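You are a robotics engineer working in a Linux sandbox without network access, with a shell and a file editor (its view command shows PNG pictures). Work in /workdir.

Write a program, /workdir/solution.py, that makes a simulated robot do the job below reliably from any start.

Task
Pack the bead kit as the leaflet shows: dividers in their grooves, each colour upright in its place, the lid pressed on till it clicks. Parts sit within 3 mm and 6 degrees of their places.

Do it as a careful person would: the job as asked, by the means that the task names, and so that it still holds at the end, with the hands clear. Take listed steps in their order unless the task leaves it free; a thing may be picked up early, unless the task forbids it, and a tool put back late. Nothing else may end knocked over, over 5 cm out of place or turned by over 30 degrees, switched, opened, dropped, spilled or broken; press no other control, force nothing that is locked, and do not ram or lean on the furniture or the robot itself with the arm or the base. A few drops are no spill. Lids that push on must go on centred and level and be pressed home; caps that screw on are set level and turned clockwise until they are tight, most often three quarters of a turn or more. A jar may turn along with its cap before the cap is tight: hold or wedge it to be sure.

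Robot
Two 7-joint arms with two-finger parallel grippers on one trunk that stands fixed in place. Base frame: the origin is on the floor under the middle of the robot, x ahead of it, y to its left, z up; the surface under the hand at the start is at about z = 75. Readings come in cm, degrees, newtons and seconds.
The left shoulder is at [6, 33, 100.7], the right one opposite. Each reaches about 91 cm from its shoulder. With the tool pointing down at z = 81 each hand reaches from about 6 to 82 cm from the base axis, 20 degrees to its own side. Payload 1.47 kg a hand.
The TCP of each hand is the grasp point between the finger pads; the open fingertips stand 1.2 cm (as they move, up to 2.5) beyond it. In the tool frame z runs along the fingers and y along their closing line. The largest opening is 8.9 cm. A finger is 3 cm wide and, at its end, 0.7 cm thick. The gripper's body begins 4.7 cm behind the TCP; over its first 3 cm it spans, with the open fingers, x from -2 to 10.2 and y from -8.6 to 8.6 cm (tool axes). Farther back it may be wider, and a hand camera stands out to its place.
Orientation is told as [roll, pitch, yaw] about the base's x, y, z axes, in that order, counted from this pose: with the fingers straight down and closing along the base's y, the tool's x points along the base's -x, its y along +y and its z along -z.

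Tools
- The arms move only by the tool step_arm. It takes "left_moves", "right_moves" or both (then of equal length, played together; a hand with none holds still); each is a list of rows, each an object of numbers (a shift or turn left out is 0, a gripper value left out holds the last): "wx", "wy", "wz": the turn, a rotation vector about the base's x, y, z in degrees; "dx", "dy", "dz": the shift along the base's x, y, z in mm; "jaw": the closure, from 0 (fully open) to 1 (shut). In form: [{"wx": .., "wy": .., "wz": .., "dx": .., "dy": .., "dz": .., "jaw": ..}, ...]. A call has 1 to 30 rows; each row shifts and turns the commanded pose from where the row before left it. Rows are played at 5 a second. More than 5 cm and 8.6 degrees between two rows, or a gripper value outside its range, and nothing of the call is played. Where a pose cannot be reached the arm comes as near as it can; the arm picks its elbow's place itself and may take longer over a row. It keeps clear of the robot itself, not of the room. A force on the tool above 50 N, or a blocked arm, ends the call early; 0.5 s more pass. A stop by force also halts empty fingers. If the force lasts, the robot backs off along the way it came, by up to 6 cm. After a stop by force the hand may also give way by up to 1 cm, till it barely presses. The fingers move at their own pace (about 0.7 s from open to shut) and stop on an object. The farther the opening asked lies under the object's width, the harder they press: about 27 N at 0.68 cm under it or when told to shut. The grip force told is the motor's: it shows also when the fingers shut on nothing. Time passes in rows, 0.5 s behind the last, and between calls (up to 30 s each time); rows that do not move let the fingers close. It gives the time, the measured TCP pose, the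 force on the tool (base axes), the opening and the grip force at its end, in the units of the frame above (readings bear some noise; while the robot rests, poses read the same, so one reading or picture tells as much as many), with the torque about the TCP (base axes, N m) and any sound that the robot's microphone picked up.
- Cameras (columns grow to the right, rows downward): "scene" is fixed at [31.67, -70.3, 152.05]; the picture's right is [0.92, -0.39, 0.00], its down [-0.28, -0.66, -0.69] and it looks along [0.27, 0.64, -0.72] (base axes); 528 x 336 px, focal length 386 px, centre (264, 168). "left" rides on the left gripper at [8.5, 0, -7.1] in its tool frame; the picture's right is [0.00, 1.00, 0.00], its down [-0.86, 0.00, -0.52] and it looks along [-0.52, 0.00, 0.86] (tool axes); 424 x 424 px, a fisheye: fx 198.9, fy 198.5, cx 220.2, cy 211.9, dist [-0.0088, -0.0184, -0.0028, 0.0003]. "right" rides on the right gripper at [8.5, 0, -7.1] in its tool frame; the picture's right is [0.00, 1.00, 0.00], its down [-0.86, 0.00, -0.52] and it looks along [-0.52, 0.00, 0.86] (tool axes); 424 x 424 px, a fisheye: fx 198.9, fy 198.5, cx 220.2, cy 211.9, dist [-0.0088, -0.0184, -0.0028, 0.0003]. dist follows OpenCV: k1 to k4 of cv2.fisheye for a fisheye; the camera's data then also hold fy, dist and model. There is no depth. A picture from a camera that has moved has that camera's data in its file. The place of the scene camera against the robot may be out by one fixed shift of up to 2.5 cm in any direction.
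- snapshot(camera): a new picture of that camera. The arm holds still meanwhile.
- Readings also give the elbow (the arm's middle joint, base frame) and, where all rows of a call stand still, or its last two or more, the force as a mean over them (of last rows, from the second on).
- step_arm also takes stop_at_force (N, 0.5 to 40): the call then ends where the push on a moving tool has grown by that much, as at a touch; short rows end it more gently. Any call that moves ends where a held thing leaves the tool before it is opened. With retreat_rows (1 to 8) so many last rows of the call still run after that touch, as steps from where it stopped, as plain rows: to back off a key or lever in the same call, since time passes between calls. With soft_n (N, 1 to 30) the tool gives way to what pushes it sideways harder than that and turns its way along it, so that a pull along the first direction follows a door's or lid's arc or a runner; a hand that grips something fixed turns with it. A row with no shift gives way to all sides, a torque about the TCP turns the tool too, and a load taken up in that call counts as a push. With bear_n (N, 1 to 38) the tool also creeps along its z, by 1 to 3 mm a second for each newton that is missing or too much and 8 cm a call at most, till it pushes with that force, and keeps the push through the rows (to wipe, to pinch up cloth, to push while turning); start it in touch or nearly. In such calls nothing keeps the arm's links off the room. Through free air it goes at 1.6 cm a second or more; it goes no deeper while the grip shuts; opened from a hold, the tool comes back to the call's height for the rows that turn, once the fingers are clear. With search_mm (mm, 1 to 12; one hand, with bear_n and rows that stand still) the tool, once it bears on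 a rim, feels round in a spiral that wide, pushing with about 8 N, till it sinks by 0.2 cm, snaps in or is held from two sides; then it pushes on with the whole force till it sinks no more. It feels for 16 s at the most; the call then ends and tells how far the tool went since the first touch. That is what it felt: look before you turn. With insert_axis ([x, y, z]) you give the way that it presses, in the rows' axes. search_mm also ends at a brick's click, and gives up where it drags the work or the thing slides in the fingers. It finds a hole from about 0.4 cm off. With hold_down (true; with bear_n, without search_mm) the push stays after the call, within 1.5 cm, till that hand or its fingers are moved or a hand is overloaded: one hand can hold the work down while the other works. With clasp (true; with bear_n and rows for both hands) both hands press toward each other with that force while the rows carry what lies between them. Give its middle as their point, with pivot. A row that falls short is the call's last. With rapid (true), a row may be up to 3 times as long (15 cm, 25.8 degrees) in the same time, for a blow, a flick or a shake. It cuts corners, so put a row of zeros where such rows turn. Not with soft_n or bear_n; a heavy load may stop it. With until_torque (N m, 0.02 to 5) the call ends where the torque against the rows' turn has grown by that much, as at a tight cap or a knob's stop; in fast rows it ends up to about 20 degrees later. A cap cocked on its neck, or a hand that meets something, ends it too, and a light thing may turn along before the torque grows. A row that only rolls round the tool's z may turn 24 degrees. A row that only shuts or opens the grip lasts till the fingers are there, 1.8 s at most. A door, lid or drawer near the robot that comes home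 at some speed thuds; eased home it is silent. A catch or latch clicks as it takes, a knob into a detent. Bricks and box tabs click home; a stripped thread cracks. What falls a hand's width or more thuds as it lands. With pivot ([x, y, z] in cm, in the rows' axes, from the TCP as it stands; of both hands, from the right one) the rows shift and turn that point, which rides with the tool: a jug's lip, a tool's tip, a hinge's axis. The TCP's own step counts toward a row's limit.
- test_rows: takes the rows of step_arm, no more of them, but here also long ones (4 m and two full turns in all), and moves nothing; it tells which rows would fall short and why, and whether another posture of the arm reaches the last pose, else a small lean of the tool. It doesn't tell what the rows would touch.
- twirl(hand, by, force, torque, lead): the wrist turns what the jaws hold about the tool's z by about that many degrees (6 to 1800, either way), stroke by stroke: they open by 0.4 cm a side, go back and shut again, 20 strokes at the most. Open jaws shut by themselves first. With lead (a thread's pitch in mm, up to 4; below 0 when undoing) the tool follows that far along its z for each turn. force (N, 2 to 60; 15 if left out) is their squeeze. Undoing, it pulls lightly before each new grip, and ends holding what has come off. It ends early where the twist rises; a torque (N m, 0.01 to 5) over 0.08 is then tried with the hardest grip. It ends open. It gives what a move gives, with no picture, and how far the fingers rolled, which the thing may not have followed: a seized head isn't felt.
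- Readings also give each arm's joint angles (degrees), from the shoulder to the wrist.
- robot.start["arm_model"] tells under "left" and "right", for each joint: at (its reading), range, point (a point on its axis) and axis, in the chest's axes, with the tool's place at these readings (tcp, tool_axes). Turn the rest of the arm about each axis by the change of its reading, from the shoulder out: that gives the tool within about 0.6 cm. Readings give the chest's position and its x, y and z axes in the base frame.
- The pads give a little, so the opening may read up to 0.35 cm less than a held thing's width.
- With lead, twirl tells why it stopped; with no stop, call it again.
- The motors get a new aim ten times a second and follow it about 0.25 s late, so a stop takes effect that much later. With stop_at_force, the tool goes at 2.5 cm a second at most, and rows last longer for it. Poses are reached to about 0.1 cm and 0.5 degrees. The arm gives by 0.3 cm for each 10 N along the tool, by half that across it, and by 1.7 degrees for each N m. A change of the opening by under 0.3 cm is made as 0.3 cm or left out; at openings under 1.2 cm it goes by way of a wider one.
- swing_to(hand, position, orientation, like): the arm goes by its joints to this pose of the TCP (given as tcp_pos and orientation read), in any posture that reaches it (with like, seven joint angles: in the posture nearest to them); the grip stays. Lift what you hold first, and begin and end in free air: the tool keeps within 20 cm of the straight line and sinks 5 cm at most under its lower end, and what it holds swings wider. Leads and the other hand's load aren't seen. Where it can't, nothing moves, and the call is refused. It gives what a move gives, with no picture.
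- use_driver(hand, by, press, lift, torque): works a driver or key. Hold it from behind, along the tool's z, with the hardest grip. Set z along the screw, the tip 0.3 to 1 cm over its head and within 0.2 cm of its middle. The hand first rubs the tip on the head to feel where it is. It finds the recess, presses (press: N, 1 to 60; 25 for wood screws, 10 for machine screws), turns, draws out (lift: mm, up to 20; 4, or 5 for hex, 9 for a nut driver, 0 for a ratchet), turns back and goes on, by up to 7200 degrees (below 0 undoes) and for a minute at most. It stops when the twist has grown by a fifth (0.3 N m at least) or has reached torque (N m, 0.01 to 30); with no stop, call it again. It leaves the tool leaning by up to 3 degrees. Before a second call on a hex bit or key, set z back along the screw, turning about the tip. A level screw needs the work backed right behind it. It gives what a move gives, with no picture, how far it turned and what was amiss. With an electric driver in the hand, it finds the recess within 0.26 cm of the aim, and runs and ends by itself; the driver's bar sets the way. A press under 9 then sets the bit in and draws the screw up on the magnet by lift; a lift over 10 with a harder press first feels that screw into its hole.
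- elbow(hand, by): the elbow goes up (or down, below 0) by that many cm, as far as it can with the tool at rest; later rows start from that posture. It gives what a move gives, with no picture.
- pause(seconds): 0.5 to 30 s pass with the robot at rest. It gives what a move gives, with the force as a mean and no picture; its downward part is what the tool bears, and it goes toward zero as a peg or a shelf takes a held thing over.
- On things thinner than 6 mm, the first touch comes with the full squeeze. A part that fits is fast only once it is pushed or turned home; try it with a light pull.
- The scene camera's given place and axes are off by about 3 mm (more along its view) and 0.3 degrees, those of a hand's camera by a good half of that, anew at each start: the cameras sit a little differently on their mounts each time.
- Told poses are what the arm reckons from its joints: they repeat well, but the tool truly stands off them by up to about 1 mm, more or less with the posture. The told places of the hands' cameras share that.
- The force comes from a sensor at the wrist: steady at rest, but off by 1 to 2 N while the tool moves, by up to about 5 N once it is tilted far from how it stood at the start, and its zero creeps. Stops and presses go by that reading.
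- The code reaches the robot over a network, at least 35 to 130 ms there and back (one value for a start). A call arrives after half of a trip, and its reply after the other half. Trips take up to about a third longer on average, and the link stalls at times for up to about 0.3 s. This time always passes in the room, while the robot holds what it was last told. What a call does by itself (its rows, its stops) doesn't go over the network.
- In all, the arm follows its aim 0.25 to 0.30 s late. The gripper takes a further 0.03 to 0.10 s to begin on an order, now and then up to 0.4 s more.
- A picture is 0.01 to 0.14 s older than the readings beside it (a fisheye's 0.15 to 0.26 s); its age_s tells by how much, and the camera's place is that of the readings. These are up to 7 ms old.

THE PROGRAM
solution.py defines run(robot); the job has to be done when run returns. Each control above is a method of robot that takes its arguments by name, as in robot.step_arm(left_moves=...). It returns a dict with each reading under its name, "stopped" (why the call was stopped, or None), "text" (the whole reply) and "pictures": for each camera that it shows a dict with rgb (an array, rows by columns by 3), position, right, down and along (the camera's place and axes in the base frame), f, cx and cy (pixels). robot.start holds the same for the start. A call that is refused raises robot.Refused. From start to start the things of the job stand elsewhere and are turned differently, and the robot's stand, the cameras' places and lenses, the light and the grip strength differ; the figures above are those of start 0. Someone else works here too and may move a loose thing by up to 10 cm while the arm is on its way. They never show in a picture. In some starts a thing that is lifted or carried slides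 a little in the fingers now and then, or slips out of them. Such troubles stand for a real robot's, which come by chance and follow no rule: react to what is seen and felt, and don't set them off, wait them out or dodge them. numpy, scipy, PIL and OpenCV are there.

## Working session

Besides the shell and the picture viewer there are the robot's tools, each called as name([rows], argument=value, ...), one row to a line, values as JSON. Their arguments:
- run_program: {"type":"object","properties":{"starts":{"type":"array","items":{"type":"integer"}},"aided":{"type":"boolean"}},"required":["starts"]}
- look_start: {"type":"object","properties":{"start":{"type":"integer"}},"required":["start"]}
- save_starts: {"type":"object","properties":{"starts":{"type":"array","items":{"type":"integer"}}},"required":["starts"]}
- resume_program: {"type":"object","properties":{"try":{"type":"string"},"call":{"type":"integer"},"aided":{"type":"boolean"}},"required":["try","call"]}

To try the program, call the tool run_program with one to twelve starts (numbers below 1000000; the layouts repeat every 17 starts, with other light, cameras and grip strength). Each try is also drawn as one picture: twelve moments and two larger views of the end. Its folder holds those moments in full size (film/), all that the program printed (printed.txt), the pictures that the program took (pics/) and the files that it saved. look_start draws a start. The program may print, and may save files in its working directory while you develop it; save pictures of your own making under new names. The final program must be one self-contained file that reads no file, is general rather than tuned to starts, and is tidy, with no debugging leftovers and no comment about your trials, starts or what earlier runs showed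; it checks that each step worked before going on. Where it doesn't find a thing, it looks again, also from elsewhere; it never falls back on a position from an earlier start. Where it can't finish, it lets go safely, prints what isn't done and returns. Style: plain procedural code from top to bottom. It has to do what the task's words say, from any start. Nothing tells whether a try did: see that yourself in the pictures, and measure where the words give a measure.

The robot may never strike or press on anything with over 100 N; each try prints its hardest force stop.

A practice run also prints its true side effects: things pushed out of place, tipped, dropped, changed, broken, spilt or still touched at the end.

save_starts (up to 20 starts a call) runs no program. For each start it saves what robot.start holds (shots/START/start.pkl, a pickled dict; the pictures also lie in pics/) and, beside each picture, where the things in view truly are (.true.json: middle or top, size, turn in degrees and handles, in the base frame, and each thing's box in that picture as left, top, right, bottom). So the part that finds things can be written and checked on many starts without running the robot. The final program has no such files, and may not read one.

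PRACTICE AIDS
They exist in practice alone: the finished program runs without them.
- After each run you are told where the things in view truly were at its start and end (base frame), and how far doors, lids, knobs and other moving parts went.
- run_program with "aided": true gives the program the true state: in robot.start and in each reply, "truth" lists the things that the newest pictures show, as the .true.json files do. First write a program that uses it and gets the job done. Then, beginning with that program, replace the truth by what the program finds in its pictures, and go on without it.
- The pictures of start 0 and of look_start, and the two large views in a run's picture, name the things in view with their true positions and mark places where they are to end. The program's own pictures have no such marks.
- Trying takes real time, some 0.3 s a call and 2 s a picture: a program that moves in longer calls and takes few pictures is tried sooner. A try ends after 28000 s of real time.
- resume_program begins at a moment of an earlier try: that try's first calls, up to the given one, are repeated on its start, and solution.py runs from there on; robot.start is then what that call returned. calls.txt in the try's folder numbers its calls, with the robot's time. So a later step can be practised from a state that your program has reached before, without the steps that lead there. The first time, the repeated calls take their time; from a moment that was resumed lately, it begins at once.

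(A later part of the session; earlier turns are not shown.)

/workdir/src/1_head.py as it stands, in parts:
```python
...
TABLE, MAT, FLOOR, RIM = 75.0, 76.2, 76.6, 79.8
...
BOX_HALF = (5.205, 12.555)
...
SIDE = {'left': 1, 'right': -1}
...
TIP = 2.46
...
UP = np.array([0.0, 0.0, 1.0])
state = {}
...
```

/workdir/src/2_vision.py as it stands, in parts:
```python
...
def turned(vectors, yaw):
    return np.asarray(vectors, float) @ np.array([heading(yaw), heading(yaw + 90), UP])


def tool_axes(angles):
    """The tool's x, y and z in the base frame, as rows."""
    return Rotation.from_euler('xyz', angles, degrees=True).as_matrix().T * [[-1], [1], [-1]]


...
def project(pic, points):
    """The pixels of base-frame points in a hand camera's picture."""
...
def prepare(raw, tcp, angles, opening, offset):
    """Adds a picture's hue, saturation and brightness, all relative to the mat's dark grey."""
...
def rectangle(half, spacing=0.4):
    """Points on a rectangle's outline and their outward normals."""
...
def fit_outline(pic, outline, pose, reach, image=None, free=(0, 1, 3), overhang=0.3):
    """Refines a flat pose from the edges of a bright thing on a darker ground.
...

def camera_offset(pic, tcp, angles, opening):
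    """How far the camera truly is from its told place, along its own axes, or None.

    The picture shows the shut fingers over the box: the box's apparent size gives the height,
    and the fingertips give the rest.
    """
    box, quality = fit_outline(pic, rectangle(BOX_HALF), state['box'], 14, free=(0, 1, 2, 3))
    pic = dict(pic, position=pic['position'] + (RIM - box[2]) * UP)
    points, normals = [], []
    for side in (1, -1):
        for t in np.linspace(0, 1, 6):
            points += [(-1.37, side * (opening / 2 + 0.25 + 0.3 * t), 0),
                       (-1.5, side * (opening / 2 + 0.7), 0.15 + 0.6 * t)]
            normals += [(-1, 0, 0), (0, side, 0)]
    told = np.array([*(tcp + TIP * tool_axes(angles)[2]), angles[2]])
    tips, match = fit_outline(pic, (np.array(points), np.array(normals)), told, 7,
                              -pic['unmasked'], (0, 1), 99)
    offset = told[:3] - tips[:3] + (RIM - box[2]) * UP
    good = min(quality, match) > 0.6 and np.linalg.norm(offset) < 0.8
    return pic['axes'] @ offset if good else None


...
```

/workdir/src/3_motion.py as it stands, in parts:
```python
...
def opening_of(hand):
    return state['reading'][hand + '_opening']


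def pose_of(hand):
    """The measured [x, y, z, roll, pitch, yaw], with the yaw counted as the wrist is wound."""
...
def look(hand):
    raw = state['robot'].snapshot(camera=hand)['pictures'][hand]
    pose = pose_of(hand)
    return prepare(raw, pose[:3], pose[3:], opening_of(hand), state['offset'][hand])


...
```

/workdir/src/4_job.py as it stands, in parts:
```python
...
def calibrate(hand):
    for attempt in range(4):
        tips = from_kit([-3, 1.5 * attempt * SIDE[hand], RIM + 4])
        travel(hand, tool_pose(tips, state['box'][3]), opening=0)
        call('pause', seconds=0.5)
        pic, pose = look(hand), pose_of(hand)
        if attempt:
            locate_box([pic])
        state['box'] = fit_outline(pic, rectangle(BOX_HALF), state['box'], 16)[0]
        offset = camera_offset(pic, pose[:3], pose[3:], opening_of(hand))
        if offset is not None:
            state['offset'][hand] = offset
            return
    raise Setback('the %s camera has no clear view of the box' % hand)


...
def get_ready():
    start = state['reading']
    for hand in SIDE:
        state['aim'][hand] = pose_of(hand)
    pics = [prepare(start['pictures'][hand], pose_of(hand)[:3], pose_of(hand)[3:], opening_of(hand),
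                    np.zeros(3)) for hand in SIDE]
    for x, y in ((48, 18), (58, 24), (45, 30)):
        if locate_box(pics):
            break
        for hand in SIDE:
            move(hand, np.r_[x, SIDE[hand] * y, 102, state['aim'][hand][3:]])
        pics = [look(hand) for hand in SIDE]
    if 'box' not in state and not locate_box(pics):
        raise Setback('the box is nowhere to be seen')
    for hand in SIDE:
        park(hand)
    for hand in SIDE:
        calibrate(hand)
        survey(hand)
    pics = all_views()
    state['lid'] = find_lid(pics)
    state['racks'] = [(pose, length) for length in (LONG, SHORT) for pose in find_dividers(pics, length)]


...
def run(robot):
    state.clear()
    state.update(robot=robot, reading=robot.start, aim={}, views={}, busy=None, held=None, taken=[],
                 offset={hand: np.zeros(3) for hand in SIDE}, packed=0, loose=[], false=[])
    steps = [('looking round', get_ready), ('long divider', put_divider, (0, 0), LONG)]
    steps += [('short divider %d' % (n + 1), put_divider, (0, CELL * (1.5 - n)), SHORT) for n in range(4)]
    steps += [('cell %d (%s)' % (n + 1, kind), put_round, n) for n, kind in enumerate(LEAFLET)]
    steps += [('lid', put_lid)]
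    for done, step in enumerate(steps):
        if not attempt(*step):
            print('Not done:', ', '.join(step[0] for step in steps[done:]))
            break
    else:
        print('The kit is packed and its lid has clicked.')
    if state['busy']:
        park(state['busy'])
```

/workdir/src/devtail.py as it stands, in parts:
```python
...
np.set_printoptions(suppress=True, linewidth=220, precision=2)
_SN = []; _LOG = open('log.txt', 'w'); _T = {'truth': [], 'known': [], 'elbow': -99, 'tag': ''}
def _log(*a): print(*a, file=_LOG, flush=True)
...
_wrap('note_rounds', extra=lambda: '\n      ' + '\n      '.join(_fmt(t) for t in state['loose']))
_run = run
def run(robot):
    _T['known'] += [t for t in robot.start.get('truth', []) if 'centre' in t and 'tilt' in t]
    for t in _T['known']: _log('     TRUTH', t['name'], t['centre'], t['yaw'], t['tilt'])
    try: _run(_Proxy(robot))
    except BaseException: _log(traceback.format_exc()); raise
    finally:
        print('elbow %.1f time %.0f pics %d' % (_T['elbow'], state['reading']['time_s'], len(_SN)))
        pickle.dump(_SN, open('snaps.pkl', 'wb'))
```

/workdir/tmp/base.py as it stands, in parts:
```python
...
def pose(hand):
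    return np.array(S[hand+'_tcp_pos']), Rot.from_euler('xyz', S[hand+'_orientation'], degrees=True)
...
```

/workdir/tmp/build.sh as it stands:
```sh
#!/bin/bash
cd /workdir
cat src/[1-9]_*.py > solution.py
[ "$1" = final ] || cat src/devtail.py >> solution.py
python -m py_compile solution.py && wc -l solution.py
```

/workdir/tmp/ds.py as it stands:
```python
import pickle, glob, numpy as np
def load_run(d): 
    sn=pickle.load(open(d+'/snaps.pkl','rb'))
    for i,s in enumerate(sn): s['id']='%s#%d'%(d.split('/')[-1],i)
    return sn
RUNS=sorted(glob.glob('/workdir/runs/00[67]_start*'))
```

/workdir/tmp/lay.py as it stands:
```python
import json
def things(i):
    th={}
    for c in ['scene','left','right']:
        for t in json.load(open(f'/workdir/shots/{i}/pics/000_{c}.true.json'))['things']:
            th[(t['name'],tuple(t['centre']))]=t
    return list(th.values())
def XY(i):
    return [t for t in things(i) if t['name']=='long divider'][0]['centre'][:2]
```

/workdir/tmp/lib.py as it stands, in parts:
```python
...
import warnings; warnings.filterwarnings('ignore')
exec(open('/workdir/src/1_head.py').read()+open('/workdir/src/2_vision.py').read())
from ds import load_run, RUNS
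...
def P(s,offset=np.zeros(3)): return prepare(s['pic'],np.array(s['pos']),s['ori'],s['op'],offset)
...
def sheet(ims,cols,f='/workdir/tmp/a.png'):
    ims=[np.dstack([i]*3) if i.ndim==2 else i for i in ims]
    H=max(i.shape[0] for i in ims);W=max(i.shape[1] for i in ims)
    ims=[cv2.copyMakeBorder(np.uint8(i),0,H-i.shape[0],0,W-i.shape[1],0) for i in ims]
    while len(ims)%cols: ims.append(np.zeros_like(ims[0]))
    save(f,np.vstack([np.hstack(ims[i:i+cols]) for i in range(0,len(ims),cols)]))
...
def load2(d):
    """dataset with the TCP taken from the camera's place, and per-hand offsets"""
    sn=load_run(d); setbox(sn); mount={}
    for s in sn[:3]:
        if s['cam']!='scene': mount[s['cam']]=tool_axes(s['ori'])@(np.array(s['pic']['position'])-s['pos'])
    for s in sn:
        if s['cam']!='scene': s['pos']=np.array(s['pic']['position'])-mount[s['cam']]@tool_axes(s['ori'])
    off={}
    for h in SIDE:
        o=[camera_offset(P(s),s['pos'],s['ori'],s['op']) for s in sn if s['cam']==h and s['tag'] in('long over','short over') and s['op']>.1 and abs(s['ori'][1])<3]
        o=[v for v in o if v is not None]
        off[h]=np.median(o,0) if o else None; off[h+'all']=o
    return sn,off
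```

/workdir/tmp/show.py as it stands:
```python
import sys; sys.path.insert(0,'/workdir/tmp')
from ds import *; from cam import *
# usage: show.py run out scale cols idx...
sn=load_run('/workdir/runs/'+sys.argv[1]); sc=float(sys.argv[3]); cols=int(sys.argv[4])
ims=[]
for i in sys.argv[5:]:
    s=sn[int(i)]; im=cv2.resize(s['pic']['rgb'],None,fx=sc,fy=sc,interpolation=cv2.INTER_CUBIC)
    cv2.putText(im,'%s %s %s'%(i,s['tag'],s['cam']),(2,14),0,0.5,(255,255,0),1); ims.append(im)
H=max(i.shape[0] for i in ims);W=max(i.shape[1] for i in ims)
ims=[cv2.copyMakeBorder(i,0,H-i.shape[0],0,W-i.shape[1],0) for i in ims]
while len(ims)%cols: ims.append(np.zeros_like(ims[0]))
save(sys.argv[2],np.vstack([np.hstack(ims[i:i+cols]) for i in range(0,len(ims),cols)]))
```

```bash
cd /workdir && grep -v TRUTH runs/008_start2/log.txt | head -50 | cut -c1-220; python tmp/show.py 008_start2 tmp/a.png 1 2 0 1
```

```text
   2 l [47.01, 40.51, 97.06] [-0.2, 0.0, -0.1] F [0.2, -0.4, 0.0] op 8.88 ey 41.59 j7 -175.4  
   5 l [46.96, 40.54, 97.03] [-0.2, 0.1, 60.2] F [0.1, 0.1, 0.1] op 8.88 ey 38.89 j7 -119.9  
   6 r [46.99, -31.48, 96.94] [0.1, 0.0, 0.1] F [0.2, 0.3, -0.4] op 8.88 ey -46.91 j7 -153.5  
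   9 r [47.0, -31.47, 96.96] [0.0, -0.1, -60.0] F [0.1, -0.1, -0.1] op 8.88 ey -42.2 j7 -101.6  
>> calibrate (left)
   12 l [50.97, 4.51, 86.2] [0.0, 0.2, 0.1] F [0.0, -0.1, 0.2] op 0.0 ey 21.59 j7 -156.5  
   13 l [50.98, 4.53, 86.21] [0.0, 0.1, 0.2] F [-0.1, -0.2, -0.1] op 0.0 ey 21.59 j7 -156.5  
  snap 0 left
  = fit_outline  -> ([54.03  4.73 79.8   0.22], 0.13) 
  = fit_outline  -> ([53.61  4.83 80.14  0.18], 1.00) 
  = fit_outline  -> ([50.58  4.42 83.75  0.2 ], 0.00) 
  = camera_offset (pic0, [50.98  4.53 86.21], [0.  0.1 0.2]) -> None 
   15 l [51.0, 6.27, 86.2] [0.0, 0.1, 0.2] F [0.0, 0.0, -0.1] op 0.0 ey 22.42 j7 -157.8  
   16 l [51.0, 6.25, 86.19] [0.0, 0.1, 0.2] F [0.0, 0.0, 0.0] op 0.0 ey 22.42 j7 -157.8  
  snap 1 left
  = fit_outline  -> ([54.02  5.05 79.8   0.26], 0.50) 
  = fit_outline  -> ([53.61  4.83 80.14  0.23], 1.00) 
  = fit_outline  -> ([50.63  6.16 83.73  0.2 ], 0.00) 
  = camera_offset (pic1, [51.    6.25 86.19], [0.  0.1 0.2]) -> None 
   17 l [50.99, 8.03, 86.2] [0.0, 0.1, 0.2] F [0.0, -0.1, -0.1] op 0.0 ey 23.31 j7 -159.0  
   18 l [50.99, 8.04, 86.21] [0.0, 0.1, 0.2] F [0.1, -0.3, 0.1] op 0.0 ey 23.31 j7 -159.0  
  snap 2 left
  = fit_outline  -> ([54.05  5.05 79.8   0.22], 0.50) 
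  = fit_outline  -> ([53.62  4.82 80.15  0.22], 1.00) 
  = fit_outline  -> ([50.61  7.94 83.75  0.2 ], 0.00) 
  = camera_offset (pic2, [50.99  8.04 86.21], [0.  0.1 0.2]) -> None 
   20 l [51.02, 9.49, 86.23] [0.0, 0.1, 0.2] F [0.1, 0.1, 0.0] op 0.0 ey 23.89 j7 -160.2  
   21 l [51.03, 9.49, 86.22] [0.0, 0.1, 0.2] F [0.2, -0.3, 0.0] op 0.0 ey 23.89 j7 -160.2  
  snap 3 left
  = fit_outline  -> ([54.09  5.02 79.8   0.22], 0.50) 
  = fit_outline  -> ([53.64  4.8  80.17  0.2 ], 1.00) 
  = fit_outline  -> ([50.62  9.39 83.76  0.2 ], 0.00) 
  = camera_offset (pic3, [51.03  9.49 86.22], [0.  0.1 0.2]) -> None 
!! SETBACK in calibrate the left camera has no clear view of the box
>> let_go (left)
   22 l [51.02, 9.49, 86.22] [0.0, 0.1, 0.2] F [0.2, 0.0, 0.1] op 0.81 ey 23.89 j7 -160.2  
   23 l [51.02, 9.49, 86.22] [0.0, 0.1, 0.2] F [0.2, -0.2, -0.1] op 0.81 ey 23.89 j7 -160.2  
Traceback (most recent call last):
  File "solution.py", line 1111, in run
    try: _run(_Proxy(robot))
         ~~~~^^^^^^^^^^^^^^^
  File "solution.py", line 1043, in run
    if not attempt(*step):
           ~~~~~~~^^^^^^^
  File "solution.py", line 1023, in attempt
    step(*arguments)
    ~~~~^^^^^^^^^^^^
  File "solution.py", line 668, in get_ready
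    pics = [prepare(start['pictures'][hand], pose_of(hand)[:3], pose_of(hand)[3:], opening_of(hand),
                    ~~~~~~~~~~~~~~~~~^^^^^^
```

View /workdir/tmp/a.png

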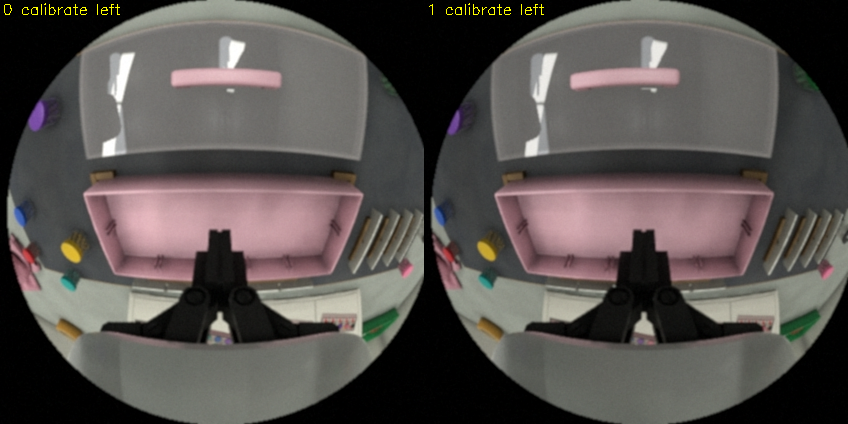

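```bash
cd /workdir/tmp && cat > t15.py <<'E'
from lib import *
np.set_printoptions(suppress=True,linewidth=200,precision=2)
ims=[]
def show(s):
    pic=P(s); tcp=np.array(s['pos']); opening=s['op']; angles=s['ori']
    box, quality = fit_outline(pic, rectangle(BOX_HALF), state['box'], 14, free=(0, 1, 2, 3))
    pic = dict(pic, position=pic['position'] + (RIM - box[2]) * UP)
    points=[]
    for side in (1, -1):
        for t in np.linspace(0, 1, 6):
            points += [(-1.37, side * (opening / 2 + 0.25 + 0.3 * t), 0),(-1.5, side * (opening / 2 + 0.7), 0.15 + 0.6 * t)]
    px=project(pic,tcp + TIP * tool_axes(angles)[2]+turned(points,angles[2]))
    k=10; x0,y0=195,210
    im=cv2.resize(pic['rgb'][y0:y0+50,x0:x0+50],None,fx=k,fy=k,interpolation=cv2.INTER_CUBIC)
    for p in px: cv2.circle(im,tuple(np.int32((p-[x0,y0]+.5)*k)),2,(0,255,0),-1)
    ims.append(im); print(box,quality,camera_offset(P(s),tcp,angles,opening))
sn=load_run('/workdir/runs/008_start2'); state['box']=np.array([54,5,RIM,0.]); show(sn[0])
sn,off=load2(RUNS[0]); show([s for s in sn if s['tag']=='long over'][0])
sheet(ims,2)
E
python t15.py
```

```text
[53.61  4.83 80.14  0.18] 1.0 None
[53.99 -9.75 79.76 -0.14] 0.9565217391304348 [-0.15  0.16  0.05]
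```

View /workdir/tmp/a.png

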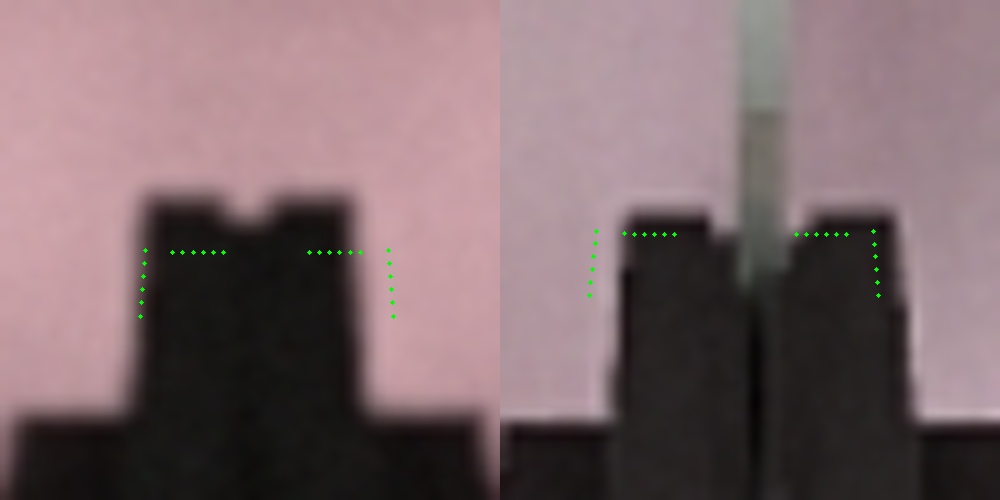

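```bash
cd /workdir && python - <<'E'
p='src/2_vision.py'; s=open(p).read()
s=s.replace("def camera_offset(pic, tcp, angles, opening):","def camera_offset(pic, tcp, angles):")
s=s.replace("""            points += [(-1.37, side * (opening / 2 + 0.25 + 0.3 * t), 0),
                       (-1.5, side * (opening / 2 + 0.7), 0.15 + 0.6 * t)]""","""            points += [(-1.37, side * (0.22 + 0.25 * t), 0), (-1.5, side * 0.62, 0.15 + 0.6 * t)]""")
s=s.replace("told, 7,\n","told, 8,\n").replace("np.linalg.norm(offset) < 0.8","np.linalg.norm(offset) < 1.2")
open(p,'w').write(s)
p='src/4_job.py'; s=open(p).read()
s=s.replace("camera_offset(pic, pose[:3], pose[3:], opening_of(hand))","camera_offset(pic, pose[:3], pose[3:])")
s=s.replace("""    start = state['reading']
    for hand in SIDE:
        state['aim'][hand] = pose_of(hand)
    pics = [prepare(start['pictures'][hand], pose_of(hand)[:3], pose_of(hand)[3:], opening_of(hand),
                    np.zeros(3)) for hand in SIDE]
""","""    for hand in SIDE:
        state['aim'][hand] = pose_of(hand)
        state['offset'][hand] = np.zeros(3)
    pics = [look(hand) for hand in SIDE]
""")
s=s.replace("offset={hand: np.zeros(3) for hand in SIDE}, packed=0","offset={}, packed=0")
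open(p,'w').write(s)
p='tmp/lib.py'; s=open(p).read()
s=s.replace("camera_offset(P(s),s['pos'],s['ori'],s['op'])","camera_offset(P(s),s['pos'],s['ori'])")
open(p,'w').write(s)
E
cat > tmp/lg.sh <<'E'
#!/bin/bash
# lg.sh RUN [from] [count] : short log
grep -v '^     TRUTH' /workdir/runs/$1/log.txt | sed -e 's/, /,/g' -e 's/  */ /g' | tail -n +${2:-1} | head -${3:-80} | cut -c1-${4:-170}
E
tmp/build.sh
```

```text
1113 solution.py
```

run_program(starts=[2], aided=true)

```text
start 2: the program crashed; ended at 663 s after 459 calls; force stops 0; side effects: none; picture: runs/009_start2/film.png
truly, at the start (base frame, cm): long divider middle [63.5, 5.0, 77.2], turned -90.0 degrees; short divider middle [57.0, 23.5, 77.2], turned 0.0 degrees; short divider middle [57.0, 27.5, 77.2], turned 0.0 degrees; short divider middle [57.0, 31.5, 77.2], turned 0.0 degrees; short divider middle [57.0, 35.5, 77.2], turned 0.0 degrees; pony bead pack middle [60.4, -29.1, 77.7], turned 115.0 degrees; pony bead pack middle [35.8, 32.1, 77.7], turned 103.0 degrees; pony bead pack middle [57.2, -14.2, 77.7], turned 144.0 degrees; pony bead pack middle [36.5, 22.5, 77.7], turned -74.0 degrees; elastic cord reel middle [41.6, -26.8, 77.7], turned -21.0 degrees; elastic cord reel middle [55.8, 40.0, 77.7], turned -115.0 degrees; pony bead pack middle [64.6, 40.8, 77.7], turned 89.0 degrees; pony bead pack middle [40.2, -13.4, 77.7], turned 108.0 degrees; pony bead pack middle [52.1, -24.4, 77.7], turned 10.0 degrees; pony bead pack middle [65.1, -20.2, 77.7], turned -131.0 degrees; bead kit lid middle [40.8, 5.0, 78.0], turned -90.0 degrees
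truly, at the end (base frame, cm): long divider middle [54.0, 4.9, 77.6], turned -90.0 degrees; short divider middle [53.9, 12.3, 77.6], turned 0.0 degrees; short divider middle [53.9, 7.4, 77.6], turned 0.0 degrees; short divider middle [54.0, 2.5, 77.6], turned 0.0 degrees; short divider middle [54.0, -2.4, 77.6], turned 0.0 degrees; pony bead pack middle [56.3, 14.7, 78.1], turned 154.0 degrees; pony bead pack middle [56.4, 9.8, 78.1], turned 56.0 degrees; pony bead pack middle [56.4, 4.9, 78.1], turned 166.0 degrees; pony bead pack middle [56.4, 0.0, 78.1], turned -81.0 degrees; elastic cord reel middle [41.6, -26.8, 77.7], turned -21.0 degrees; elastic cord reel middle [56.4, -4.8, 78.1], turned -153.0 degrees; pony bead pack middle [64.6, 40.8, 77.7], turned 89.0 degrees; pony bead pack middle [40.2, -13.4, 77.7], turned 108.0 degrees; pony bead pack middle [52.1, -24.4, 77.7], turned 10.0 degrees; pony bead pack middle [65.1, -20.2, 77.7], turned -131.0 degrees; bead kit lid middle [40.8, 5.0, 78.0], turned -90.0 degrees
cell 2 (orange): it does not stand in its cell.
cell 3 (yellow): it does not stand in its cell.
cell 4 (green): it does not stand in its cell.
cell 4 (green): it does not stand in its cell.
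cell 5 (reel): it does not stand in its cell.
elbow 37.1 time 663 pics 116
Traceback (most recent call last):
  File "solution.py", line 1109, in run
    try: _run(_Proxy(robot))
         ~~~~^^^^^^^^^^^^^^^
  File "solution.py", line 1041, in run
    if not attempt(*step):
           ~~~~~~~^^^^^^^
  File "solution.py", line 1021, in attempt
    step(*arguments)
    ~~~~^^^^^^^^^^^^
  File "solution.py", line 1090, in f
    try: r = g(*a, **k)
             ~^^^^^^^^^
  File "solution.py", line 963, in put_round
    pick_round(hand, thing)
    ~~~~~~~~~~^^^^^^^^^^^^^
  File "solution.py", line 1090, in f
    try: r = g(*a, **k)
             ~^^^^^^^^^
  File "solution.py", line 870, in pick_round
    state['loose'].remove(thing)
    ~~~~~~~~~~~~~~~~~~~~~^^^^^^^
ValueError: The truth value of an array with more than one element is ambiguous. Use a.any() or a.all()
```

```bash
cd /workdir && grep -E '^(>>|  =|!!|      \{)' runs/009_start2/log.txt | sed -e 's/, /,/g' -e 's/  */ /g' | cut -c1-200 | head -120
```

```text
>> calibrate (left)
 = fit_outline -> ([54.02 4.76 79.8 0.12],0.07) 
 = fit_outline -> ([53.62 4.84 80.12 0.12],1.00) 
 = fit_outline -> ([50.59 4.44 83.78 -0.2 ],1.00) 
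 = camera_offset (pic2,[50.99 4.51 86.24],[-0.3 0. -0.2]) -> [0.06 0.18 0.48] 
>> survey (left)
>> calibrate (right)
 = fit_outline -> ([53.95 5.04 79.8 -0.35],0.50) 
 = fit_outline -> ([54.25 4.96 79.55 -0.32],1.00) 
 = fit_outline -> ([51.26 4.69 83.74 -0.1 ],1.00) 
 = camera_offset (pic7,[50.99 4.77 86.2 ],[-0.1 0. -0.1]) -> [ 0.07 -0.1 -0.35] 
>> survey (right)
 = find_lid ((pic3,pic4,pic5,pic6,pic8,pic9,pic10,pic11)) -> [40.7 5.12 77.62 0. ] (0.97)
 = find_dividers ((pic3,pic4,pic5,pic6,pic8,pic9,pic10,pic11),24.40) -> ([63.5 4.98 78.2 -0.35]) (0.63,0.17,0.16,0.13,0.09,0.08,0.08,0.06)
 = find_dividers ((pic3,pic4,pic5,pic6,pic8,pic9,pic10,pic11),9.70) -> ([57.01 23.32 78.2 89.65],[57.03 27.37 78.2 91.65],[57.06 31.42 78.2 91.65],[56.93 35.32 78.2 91.65]) (0.70,0.66,0.65,0.65,0.16,0
>> put_divider ((0,0),24.40)
 = find_dividers ((pic3,pic4,pic5,pic6,pic8,pic9,pic10,pic11),24.40) -> ([63.5 4.98 78.2 -0.35]) (0.63,0.17,0.16,0.13,0.09,0.08,0.08,0.06)
 = plan_divider ([63.5 4.98 78.2 ],89.65,[53.95 5.04 0. ]) -> (left,89.65,0,0.00) 
 = fit_outline -> ([63.5 4.95 78.2 0.01],1.00) 
 = fit_outline -> ([54.01 4.93 79.8 0.08],0.96) 
>> feel_in (left,[54.01 4.85 79.95 0. 0. 90.08],3.60,1.50)
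>> divider_is_home (left,(0,0),24.40)
 = fit_outline -> ([54.06 4.83 79.8 0.16],1.00) 
 = fit_outline -> ([54.09 4.83 78.6 0.21],0.96) 
>> put_divider ((0,7.35),9.70)
 = find_dividers ((pic3,pic4,pic5,pic6,pic8,pic9,pic10,pic11),9.70) -> ([56.96 23.44 78.2 90.16],[56.95 27.34 78.2 90.16],[57.08 31.39 78.2 90.16],[56.92 35.29 78.2 90.16]) (0.69,0.65,0.64,0.63,0.15,0
 = plan_divider ([56.96 23.44 78.2 ],180.16,[54.04 12.18 0. ]) -> (left,0.16,0,0.00) 
 = fit_outline -> ([57.12 23.43 78.2 89.94],1.00) 
 = fit_outline -> ([54.05 4.87 79.8 0.3 ],1.00) 
>> feel_in (left,[53.99 12.22 79.9 0. 0. 0.3 ],3.60,1.50)
>> divider_is_home (left,(0,7.35),9.70)
 = fit_outline -> ([54.01 4.71 79.8 0.74],1.00) 
 = fit_outline -> ([53.91 12.2 78.6 90.1 ],1.00) 
>> put_divider ((0,2.45),9.70)
 = find_dividers ((pic3,pic4,pic5,pic6,pic8,pic9,pic10,pic11),9.70) -> ([57.02 23.35 78.2 88.74],[56.97 27.4 78.2 88.74],[57.07 31.31 78.2 88.74],[57.01 35.36 78.2 88.74]) (0.73,0.66,0.66,0.64,0.15,0.
 = plan_divider ([56.97 27.4 78.2 ],178.74,[53.98 7.16 0. ]) -> (left,-1.26,0,0.00) 
 = fit_outline -> ([57.12 27.47 78.2 90.09],1.00) 
 = fit_outline -> ([54.03 4.83 79.8 0.17],1.00) 
>> feel_in (left,[54.04 7.28 79.91 0. 0. 0.17],3.60,1.50)
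>> divider_is_home (left,(0,2.45),9.70)
 = fit_outline -> ([54.02 4.81 79.8 0.34],1.00) 
 = fit_outline -> ([54.01 7.23 78.6 90.2 ],1.00) 
>> put_divider ((0,-2.45),9.70)
 = find_dividers ((pic3,pic4,pic5,pic6,pic8,pic9,pic10,pic11),9.70) -> ([57.01 23.43 78.2 88.34],[56.99 27.33 78.2 90.34],[56.96 31.38 78.2 90.34],[56.94 35.28 78.2 88.34]) (0.70,0.64,0.64,0.63,0.15,0
 = plan_divider ([56.96 31.38 78.2 ],180.34,[54.03 2.36 0. ]) -> (left,0.34,0,0.00) 
 = fit_outline -> ([57.15 31.46 78.2 90.06],1.00) 
 = fit_outline -> ([54. 4.89 79.8 0.37],1.00) 
>> feel_in (left,[54.02 2.44 79.96 0. 0. 0.37],3.60,1.50)
>> divider_is_home (left,(0,-2.45),9.70)
 = fit_outline -> ([53.98 4.82 79.8 0.39],1.00) 
 = fit_outline -> ([54. 2.34 78.6 90.13],1.00) 
>> put_divider ((0,-7.35),9.70)
 = find_dividers ((pic3,pic4,pic5,pic6,pic8,pic9,pic10,pic11),9.70) -> ([56.95 23.44 78.2 88.39],[57.08 27.34 78.2 88.39],[57.05 31.39 78.2 90.39],[57.02 35.29 78.2 88.39]) (0.70,0.65,0.64,0.63,0.15,0
 = plan_divider ([57.02 35.29 78.2 ],178.39,[54.03 -2.53 0. ]) -> (left,-1.61,0,0.00) 
 = fit_outline -> ([57.11 35.47 78.2 90.05],1.00) 
 = fit_outline -> ([53.9 4.86 79.8 -0.23],1.00) 
>> feel_in (left,[53.89 -2.49 79.9 0. 0. -0.23],3.60,1.50)
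>> divider_is_home (left,(0,-7.35),9.70)
 = fit_outline -> ([53.98 4.86 79.8 0. ],1.00) 
 = fit_outline -> ([53.99 -2.45 78.6 90.01],1.00) 
>> put_round (0)
 = note_rounds ((pic3,pic4,pic5,pic6,pic8,pic9,pic10,pic11)) -> None 
 {kind=red centre=[ 60.39 -29.03 77.7 ] tilt=0 yaw=14.99 gain=10.36 quality=0.86}
 {kind=orange centre=[35.86 31.99 77.7 ] tilt=0 yaw=15.28 gain=12.34 quality=0.88}
 {kind=yellow centre=[ 57.19 -14.13 77.7 ] tilt=0 yaw=20.97 gain=14.76 quality=0.91}
 {kind=green centre=[36.55 22.48 77.7 ] tilt=0 yaw=16.64 gain=11.06 quality=0.81}
 {kind=reel centre=[55.84 39.85 77.7 ] tilt=0 yaw=16.53 gain=9.27 quality=0.66}
 {kind=reel centre=[36.5 37.51 76.6 ] tilt=90 yaw=8.09 gain=9.61 quality=0.38}
 {kind=reel centre=[ 41.53 -26.78 77.7 ] tilt=0 yaw=-7.32 gain=3.21 quality=0.32}
 {kind=pink centre=[64.48 40.54 77.7 ] tilt=0 yaw=10.11 gain=5.92 quality=0.82}
 {kind=purple centre=[ 40.21 -13.29 77.7 ] tilt=0 yaw=11.55 gain=18.36 quality=0.85}
 {kind=blue centre=[ 52.09 -24.34 77.7 ] tilt=0 yaw=15.86 gain=14.30 quality=0.87}
 {kind=teal centre=[ 65.17 -20.2 77.7 ] tilt=0 yaw=28.43 gain=5.90 quality=0.89}
>> pick_round (right,{kind=red centre=[ 60.39 -29.03 77.7 ] tilt=0 yaw=14.99 gain=10.36 quality=0.86})
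 = fit_round 2 {kind=red centre=[ 60.42 -28.93 77.7 ] tilt=0 yaw=16.88 gain=16.94 quality=0.93} [16.97 15.9 14.27 13.8 11.39]
 = fit_round 1 {kind=red centre=[ 60.44 -28.98 77.7 ] tilt=0 yaw=19.80 gain=12.37 quality=0.98} [12.37 12.27 10.63 10.02 7.9 ]
>> set_aside (right,{kind=red centre=[ 60.42 -28.93 77.7 ] tilt=0 yaw=16.88 gain=16.94 quality=0.93},{'left','right'})
 = free_spot (right,{kind=red centre=[ 60.42 -28.93 77.7 ] tilt=0 yaw=16.88 gain=16.94 quality=0.93},{'left','right'}) -> [ 47.99 -13.14 76.2 ] 
>> pick_round (left,{kind=red centre=[ 47.99 -13.14 77.8 ] tilt=0 yaw=0 gain=16.94 quality=0.93 laid=True})
 = fit_round 2 {kind=red centre=[ 47.98 -13.33 77.7 ] tilt=0 yaw=26.55 gain=18.20 quality=0.93} [18.21 17.34 15.83 15.33 12.35]
 = fit_round 1 {kind=red centre=[ 47.96 -13.29 77.7 ] tilt=0 yaw=19.12 gain=12.62 quality=0.97} [12.63 12.34 11.18 10.67 8.38]
>> put_in_cell (left,{kind=red centre=[ 47.98 -13.33 77.7 ] tilt=0 yaw=26.55 gain=18.20 quality=0.93 laid=True},0)
 = fit_outline -> ([54.01 4.87 79.8 0.28],0.81) 
 = fit_outline -> ([53.99 5.02 79.8 0.18],1.00) 
 = fit_round 1 {kind=red centre=[56.61 14.81 78.1 ] tilt=0 yaw=10.51 gain=11.61 quality=0.89} [11.61 11.23 10.61 10.57 8.22]
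 = misplacement (left,0) -> [ 0.2 -0.02 0. ] 
 = fit_outline -> ([54.02 5.02 79.8 0.24],1.00) 
 = fit_round 1 {kind=red centre=[56.44 14.83 78.1 ] tilt=0 yaw=0.39 gain=9.33 quality=0.91} [9.45 9.04 8.35 8.84 6.83]
 = misplacement (left,0) -> [ 0.02 -0.01 0. ] 
>> put_round (1)
>> pick_round (left,{kind=orange centre=[35.86 31.99 77.7 ] tilt=0 yaw=15.28 gain=12.34 quality=0.88})
 = fit_round 2 {kind=orange centre=[35.82 32. 77.7 ] tilt=0 yaw=24.57 gain=19.53 quality=0.93} [19.53 18.23 16.61 16.33 13.36]
 = fit_round 1 {kind=orange centre=[35.81 32.02 77.7 ] tilt=0 yaw=27.78 gain=13.23 quality=0.96} [13.26 13.01 11.41 11.11 8.76]
>> put_in_cell (left,{kind=orange centre=[35.82 32. 77.7 ] tilt=0 yaw=24.57 gain=19.53 quality=0.93},1)
 = fit_outline -> ([54.02 5.04 79.8 0.26],0.78) 
 = fit_outline -> ([53.97 5.01 79.8 0.16],1.00) 
 = fit_round 1 {kind=orange centre=[57.41 9.96 77.56] tilt=28 yaw=187.69 gain=10.91 quality=0.95} [10.58 10.58 9.55 9.1 7.26]
 = misplacement (left,1) -> None 
!! SETBACK in put_in_cell it does not stand in its cell
!! SETBACK in put_round it does not stand in its cell
>> let_go (left)
>> put_round (1)
>> survey (left,0)
>> survey (right,0)
 = note_rounds ((pic38,pic39,pic40,pic41,pic42,pic43,pic44,pic45)) -> None 
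 {kind=orange centre=[56.62 9.96 78.1 ] tilt=0 yaw=13.43 gain=11.96 quality=0.79}
 {kind=yellow centre=[ 57.18 -14.12 77.7 ] tilt=0 yaw=12.65 gain=14.61 quality=0.91}
 {kind=green centre=[36.6 22.56 77.7 ] tilt=0 yaw=9.72 gain=11.42 quality=0.82}
 {kind=reel centre=[55.83 39.93 77.7 ] tilt=0 yaw=12.59 gain=9.61 quality=0.77}
 {kind=reel centre=[36.52 35.64 76.6 ] tilt=90 yaw=8.98 gain=10.63 quality=0.40}
 {kind=reel centre=[ 41.54 -26.78 77.7 ] tilt=0 yaw=-4.98 gain=3.04 quality=0.32}
 {kind=pink centre=[64.46 40.59 77.7 ] tilt=0 yaw=29.47 gain=5.64 quality=0.80}
 {kind=purple centre=[ 40.23 -13.31 77.7 ] tilt=0 yaw=26.40 gain=18.37 quality=0.86}
 {kind=blue centre=[ 52.1 -24.32 77.7 ] tilt=0 yaw=23.83 gain=14.34 quality=0.87}
 {kind=teal centre=[ 65.08 -20.13 77.7 ] tilt=0 yaw=25.75 gain=6.53 quality=0.90}
>> pick_round (left,{kind=orange centre=[56.62 9.96 78.1 ] tilt=0 yaw=13.43 gain=11.96 quality=0.79})
 = fit_round 2 {kind=orange centre=[56.55 9.89 78.1 ] tilt=0 yaw=6.09 gain=17.03 quality=0.90} [17.05 16.4 14.93 14.71 10.89]
 = fit_round 1 {kind=orange centre=[57.1 10.04 78.05] tilt=28 yaw=192.08 gain=12.80 quality=1.05} [11.91 12.41 10.9 10.36 7.86]
>> put_in_cell (left,{kind=orange centre=[56.55 9.89 78.1 ] tilt=0 yaw=6.09 gain=17.03 quality=0.90},1)
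 = fit_outline -> ([53.98 5. 79.8 0.2 ],0.77) 
```

```bash
cd /workdir && python tmp/show.py 009_start2 tmp/a.png 1 4 3 4 5 6 8 9 10 11; grep -E '^(>>|  =|!!)' runs/009_start2/log.txt | sed -e 's/, /,/g' -e 's/  */ /g' | cut -c1-160 | tail -8
```

```text
 = fit_round 2 {kind=reel centre=[56.29 -4.49 79.58] tilt=28 yaw=206.35 gain=18.26 quality=0.43} [15.33 17.72 15.11 7.64 14.58]
 = fit_round 1 {kind=reel centre=[54.25 -4.81 81.7 ] tilt=0 yaw=7.70 gain=16.61 quality=0.52} [16.61 16.01 13.38 6.73 15.26]
 = fit_round 2 {kind=reel centre=[57.74 -5.42 79.17] tilt=0 yaw=23.55 gain=15.64 quality=0.36} [15.64 14.56 11.78 5.86 14.89]
 = fit_round 1 {kind=reel centre=[58.72 -4.05 81.65] tilt=0 yaw=-6.57 gain=15.23 quality=0.49} [15.23 13.29 11.69 7.67 14.28]
 = fit_round 2 {kind=reel centre=[56.37 -4.47 79.53] tilt=28 yaw=211.62 gain=17.95 quality=0.48} [15.64 17.41 13.98 8.43 14.83]
 = fit_round 1 {kind=reel centre=[54.71 -5.01 81.61] tilt=0 yaw=29.93 gain=15.51 quality=0.56} [15.51 14.55 12.03 4.75 14.54]
 = fit_round 2 {kind=reel centre=[58.33 -3.84 81.09] tilt=0 yaw=-37.59 gain=11.41 quality=0.28} [11.41 11.31 10.44 8.09 9.55]
 = fit_round 1 {kind=reel centre=[59.2 -3.29 82.88] tilt=180 yaw=-36.39 gain=16.13 quality=0.52} [15.24 13.28 12.1 8.11 15.32]
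```

View /workdir/tmp/a.png

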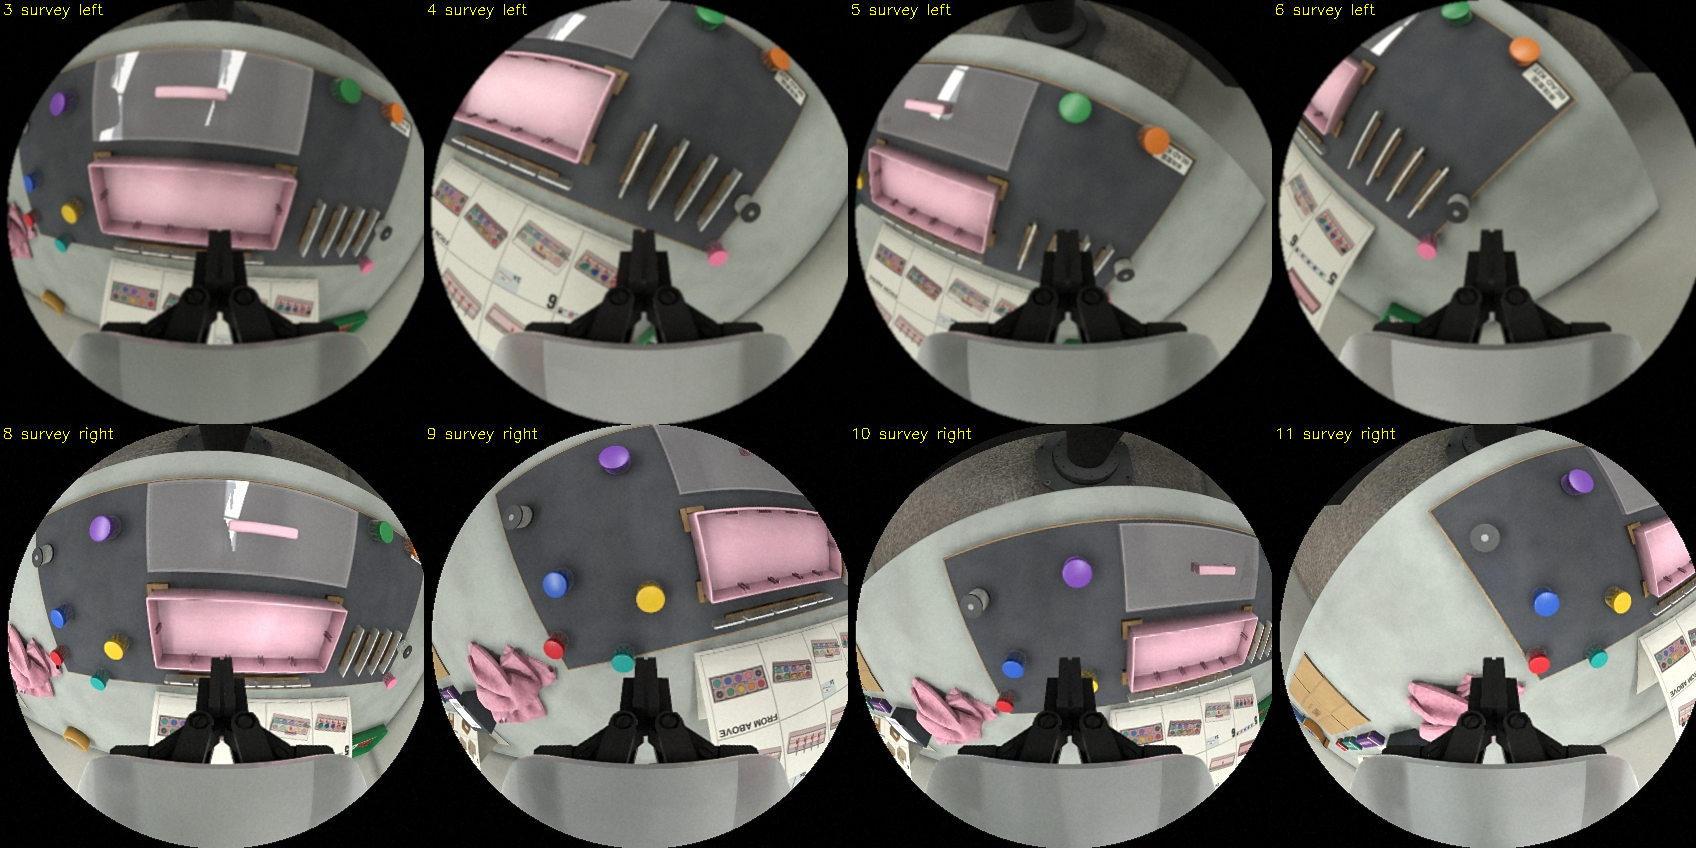

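```bash
cd /workdir/tmp && python - <<'E'
from lay import *
for i in range(17):
    X,Y=XY(i); out=[]
    for t in things(i):
        if 'reel' in t['name'] or ('pack' in t['name'] and t['tilt']>3):
            c=t['centre']; out.append('%s(%.0f,%.0f,%.1f t%d)'%('R' if 'reel' in t['name'] else 'p',c[0]-X+9.5,c[1]-Y,c[2],t['tilt']))
    print(i,X-9.5,Y,' '.join(out))
E
```

```text
0 64.0 -10.0 R(-12,-31,77.7 t0) R(-8,24,77.7 t0)
1 54.0 -10.0 p(1,39,76.6 t90) R(-9,-31,77.7 t0) R(-5,26,77.7 t0)
2 54.0 5.0 R(-12,-32,77.7 t0) R(2,35,77.7 t0)
3 59.0 -5.0 R(-9,-32,77.7 t0) R(7,38,76.5 t0) p(-5,40,76.6 t90)
4 49.0 -10.0 R(-12,-32,77.7 t0) R(16,33,76.6 t90) p(-9,-40,76.6 t90)
5 59.0 10.0 R(14,-31,77.0 t27) R(-16,23,77.7 t0)
6 49.0 10.0 R(5,-35,77.7 t0) R(-6,34,77.7 t0)
7 54.0 0.0 R(-13,-27,77.7 t0) R(-16,33,77.7 t0) p(16,30,76.6 t90)
8 59.0 5.0 p(-1,40,76.6 t90) p(-9,40,76.6 t90) R(-11,-24,77.7 t0) R(-13,24,77.7 t0) p(-23,16,76.6 t90)
9 49.0 0.0 R(-8,-27,77.7 t0) R(-19,21,77.7 t0)
10 54.0 -10.0 R(-16,-21,77.7 t0) R(-18,27,77.7 t0)
11 64.0 10.0 R(-5,-34,77.7 t0) R(-7,30,77.7 t0)
12 64.0 -10.0 R(-10,-33,77.7 t0) R(-2,36,77.7 t0)
13 54.0 0.0 R(-8,-36,77.7 t0) R(-5,34,77.7 t0) p(16,-30,76.6 t90)
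14 54.0 -5.0 p(-23,31,76.6 t91) R(6,-33,77.7 t0) R(-6,38,77.0 t28)
15 59.0 0.0 p(-21,26,77.0 t28) R(1,-24,77.7 t0) R(-21,17,77.0 t28)
16 54.0 0.0 R(-10,-36,77.7 t0) R(-18,18,77.7 t0) p(16,-25,76.6 t90)
```

```bash
cd /workdir
python - <<'E'
p='src/devtail.py'; s=open(p).read()
s=s.replace("_run = run\n","""if _STOP:
    def put_divider(*a): raise SystemExit
_run = run
""").replace("    except BaseException: _log","    except SystemExit: pass\n    except BaseException: _log").replace("_SN = []; _LOG","_STOP = True\n_SN = []; _LOG")
open(p,'w').write(s)
E
tmp/build.sh
```

```text
1117 solution.py
```

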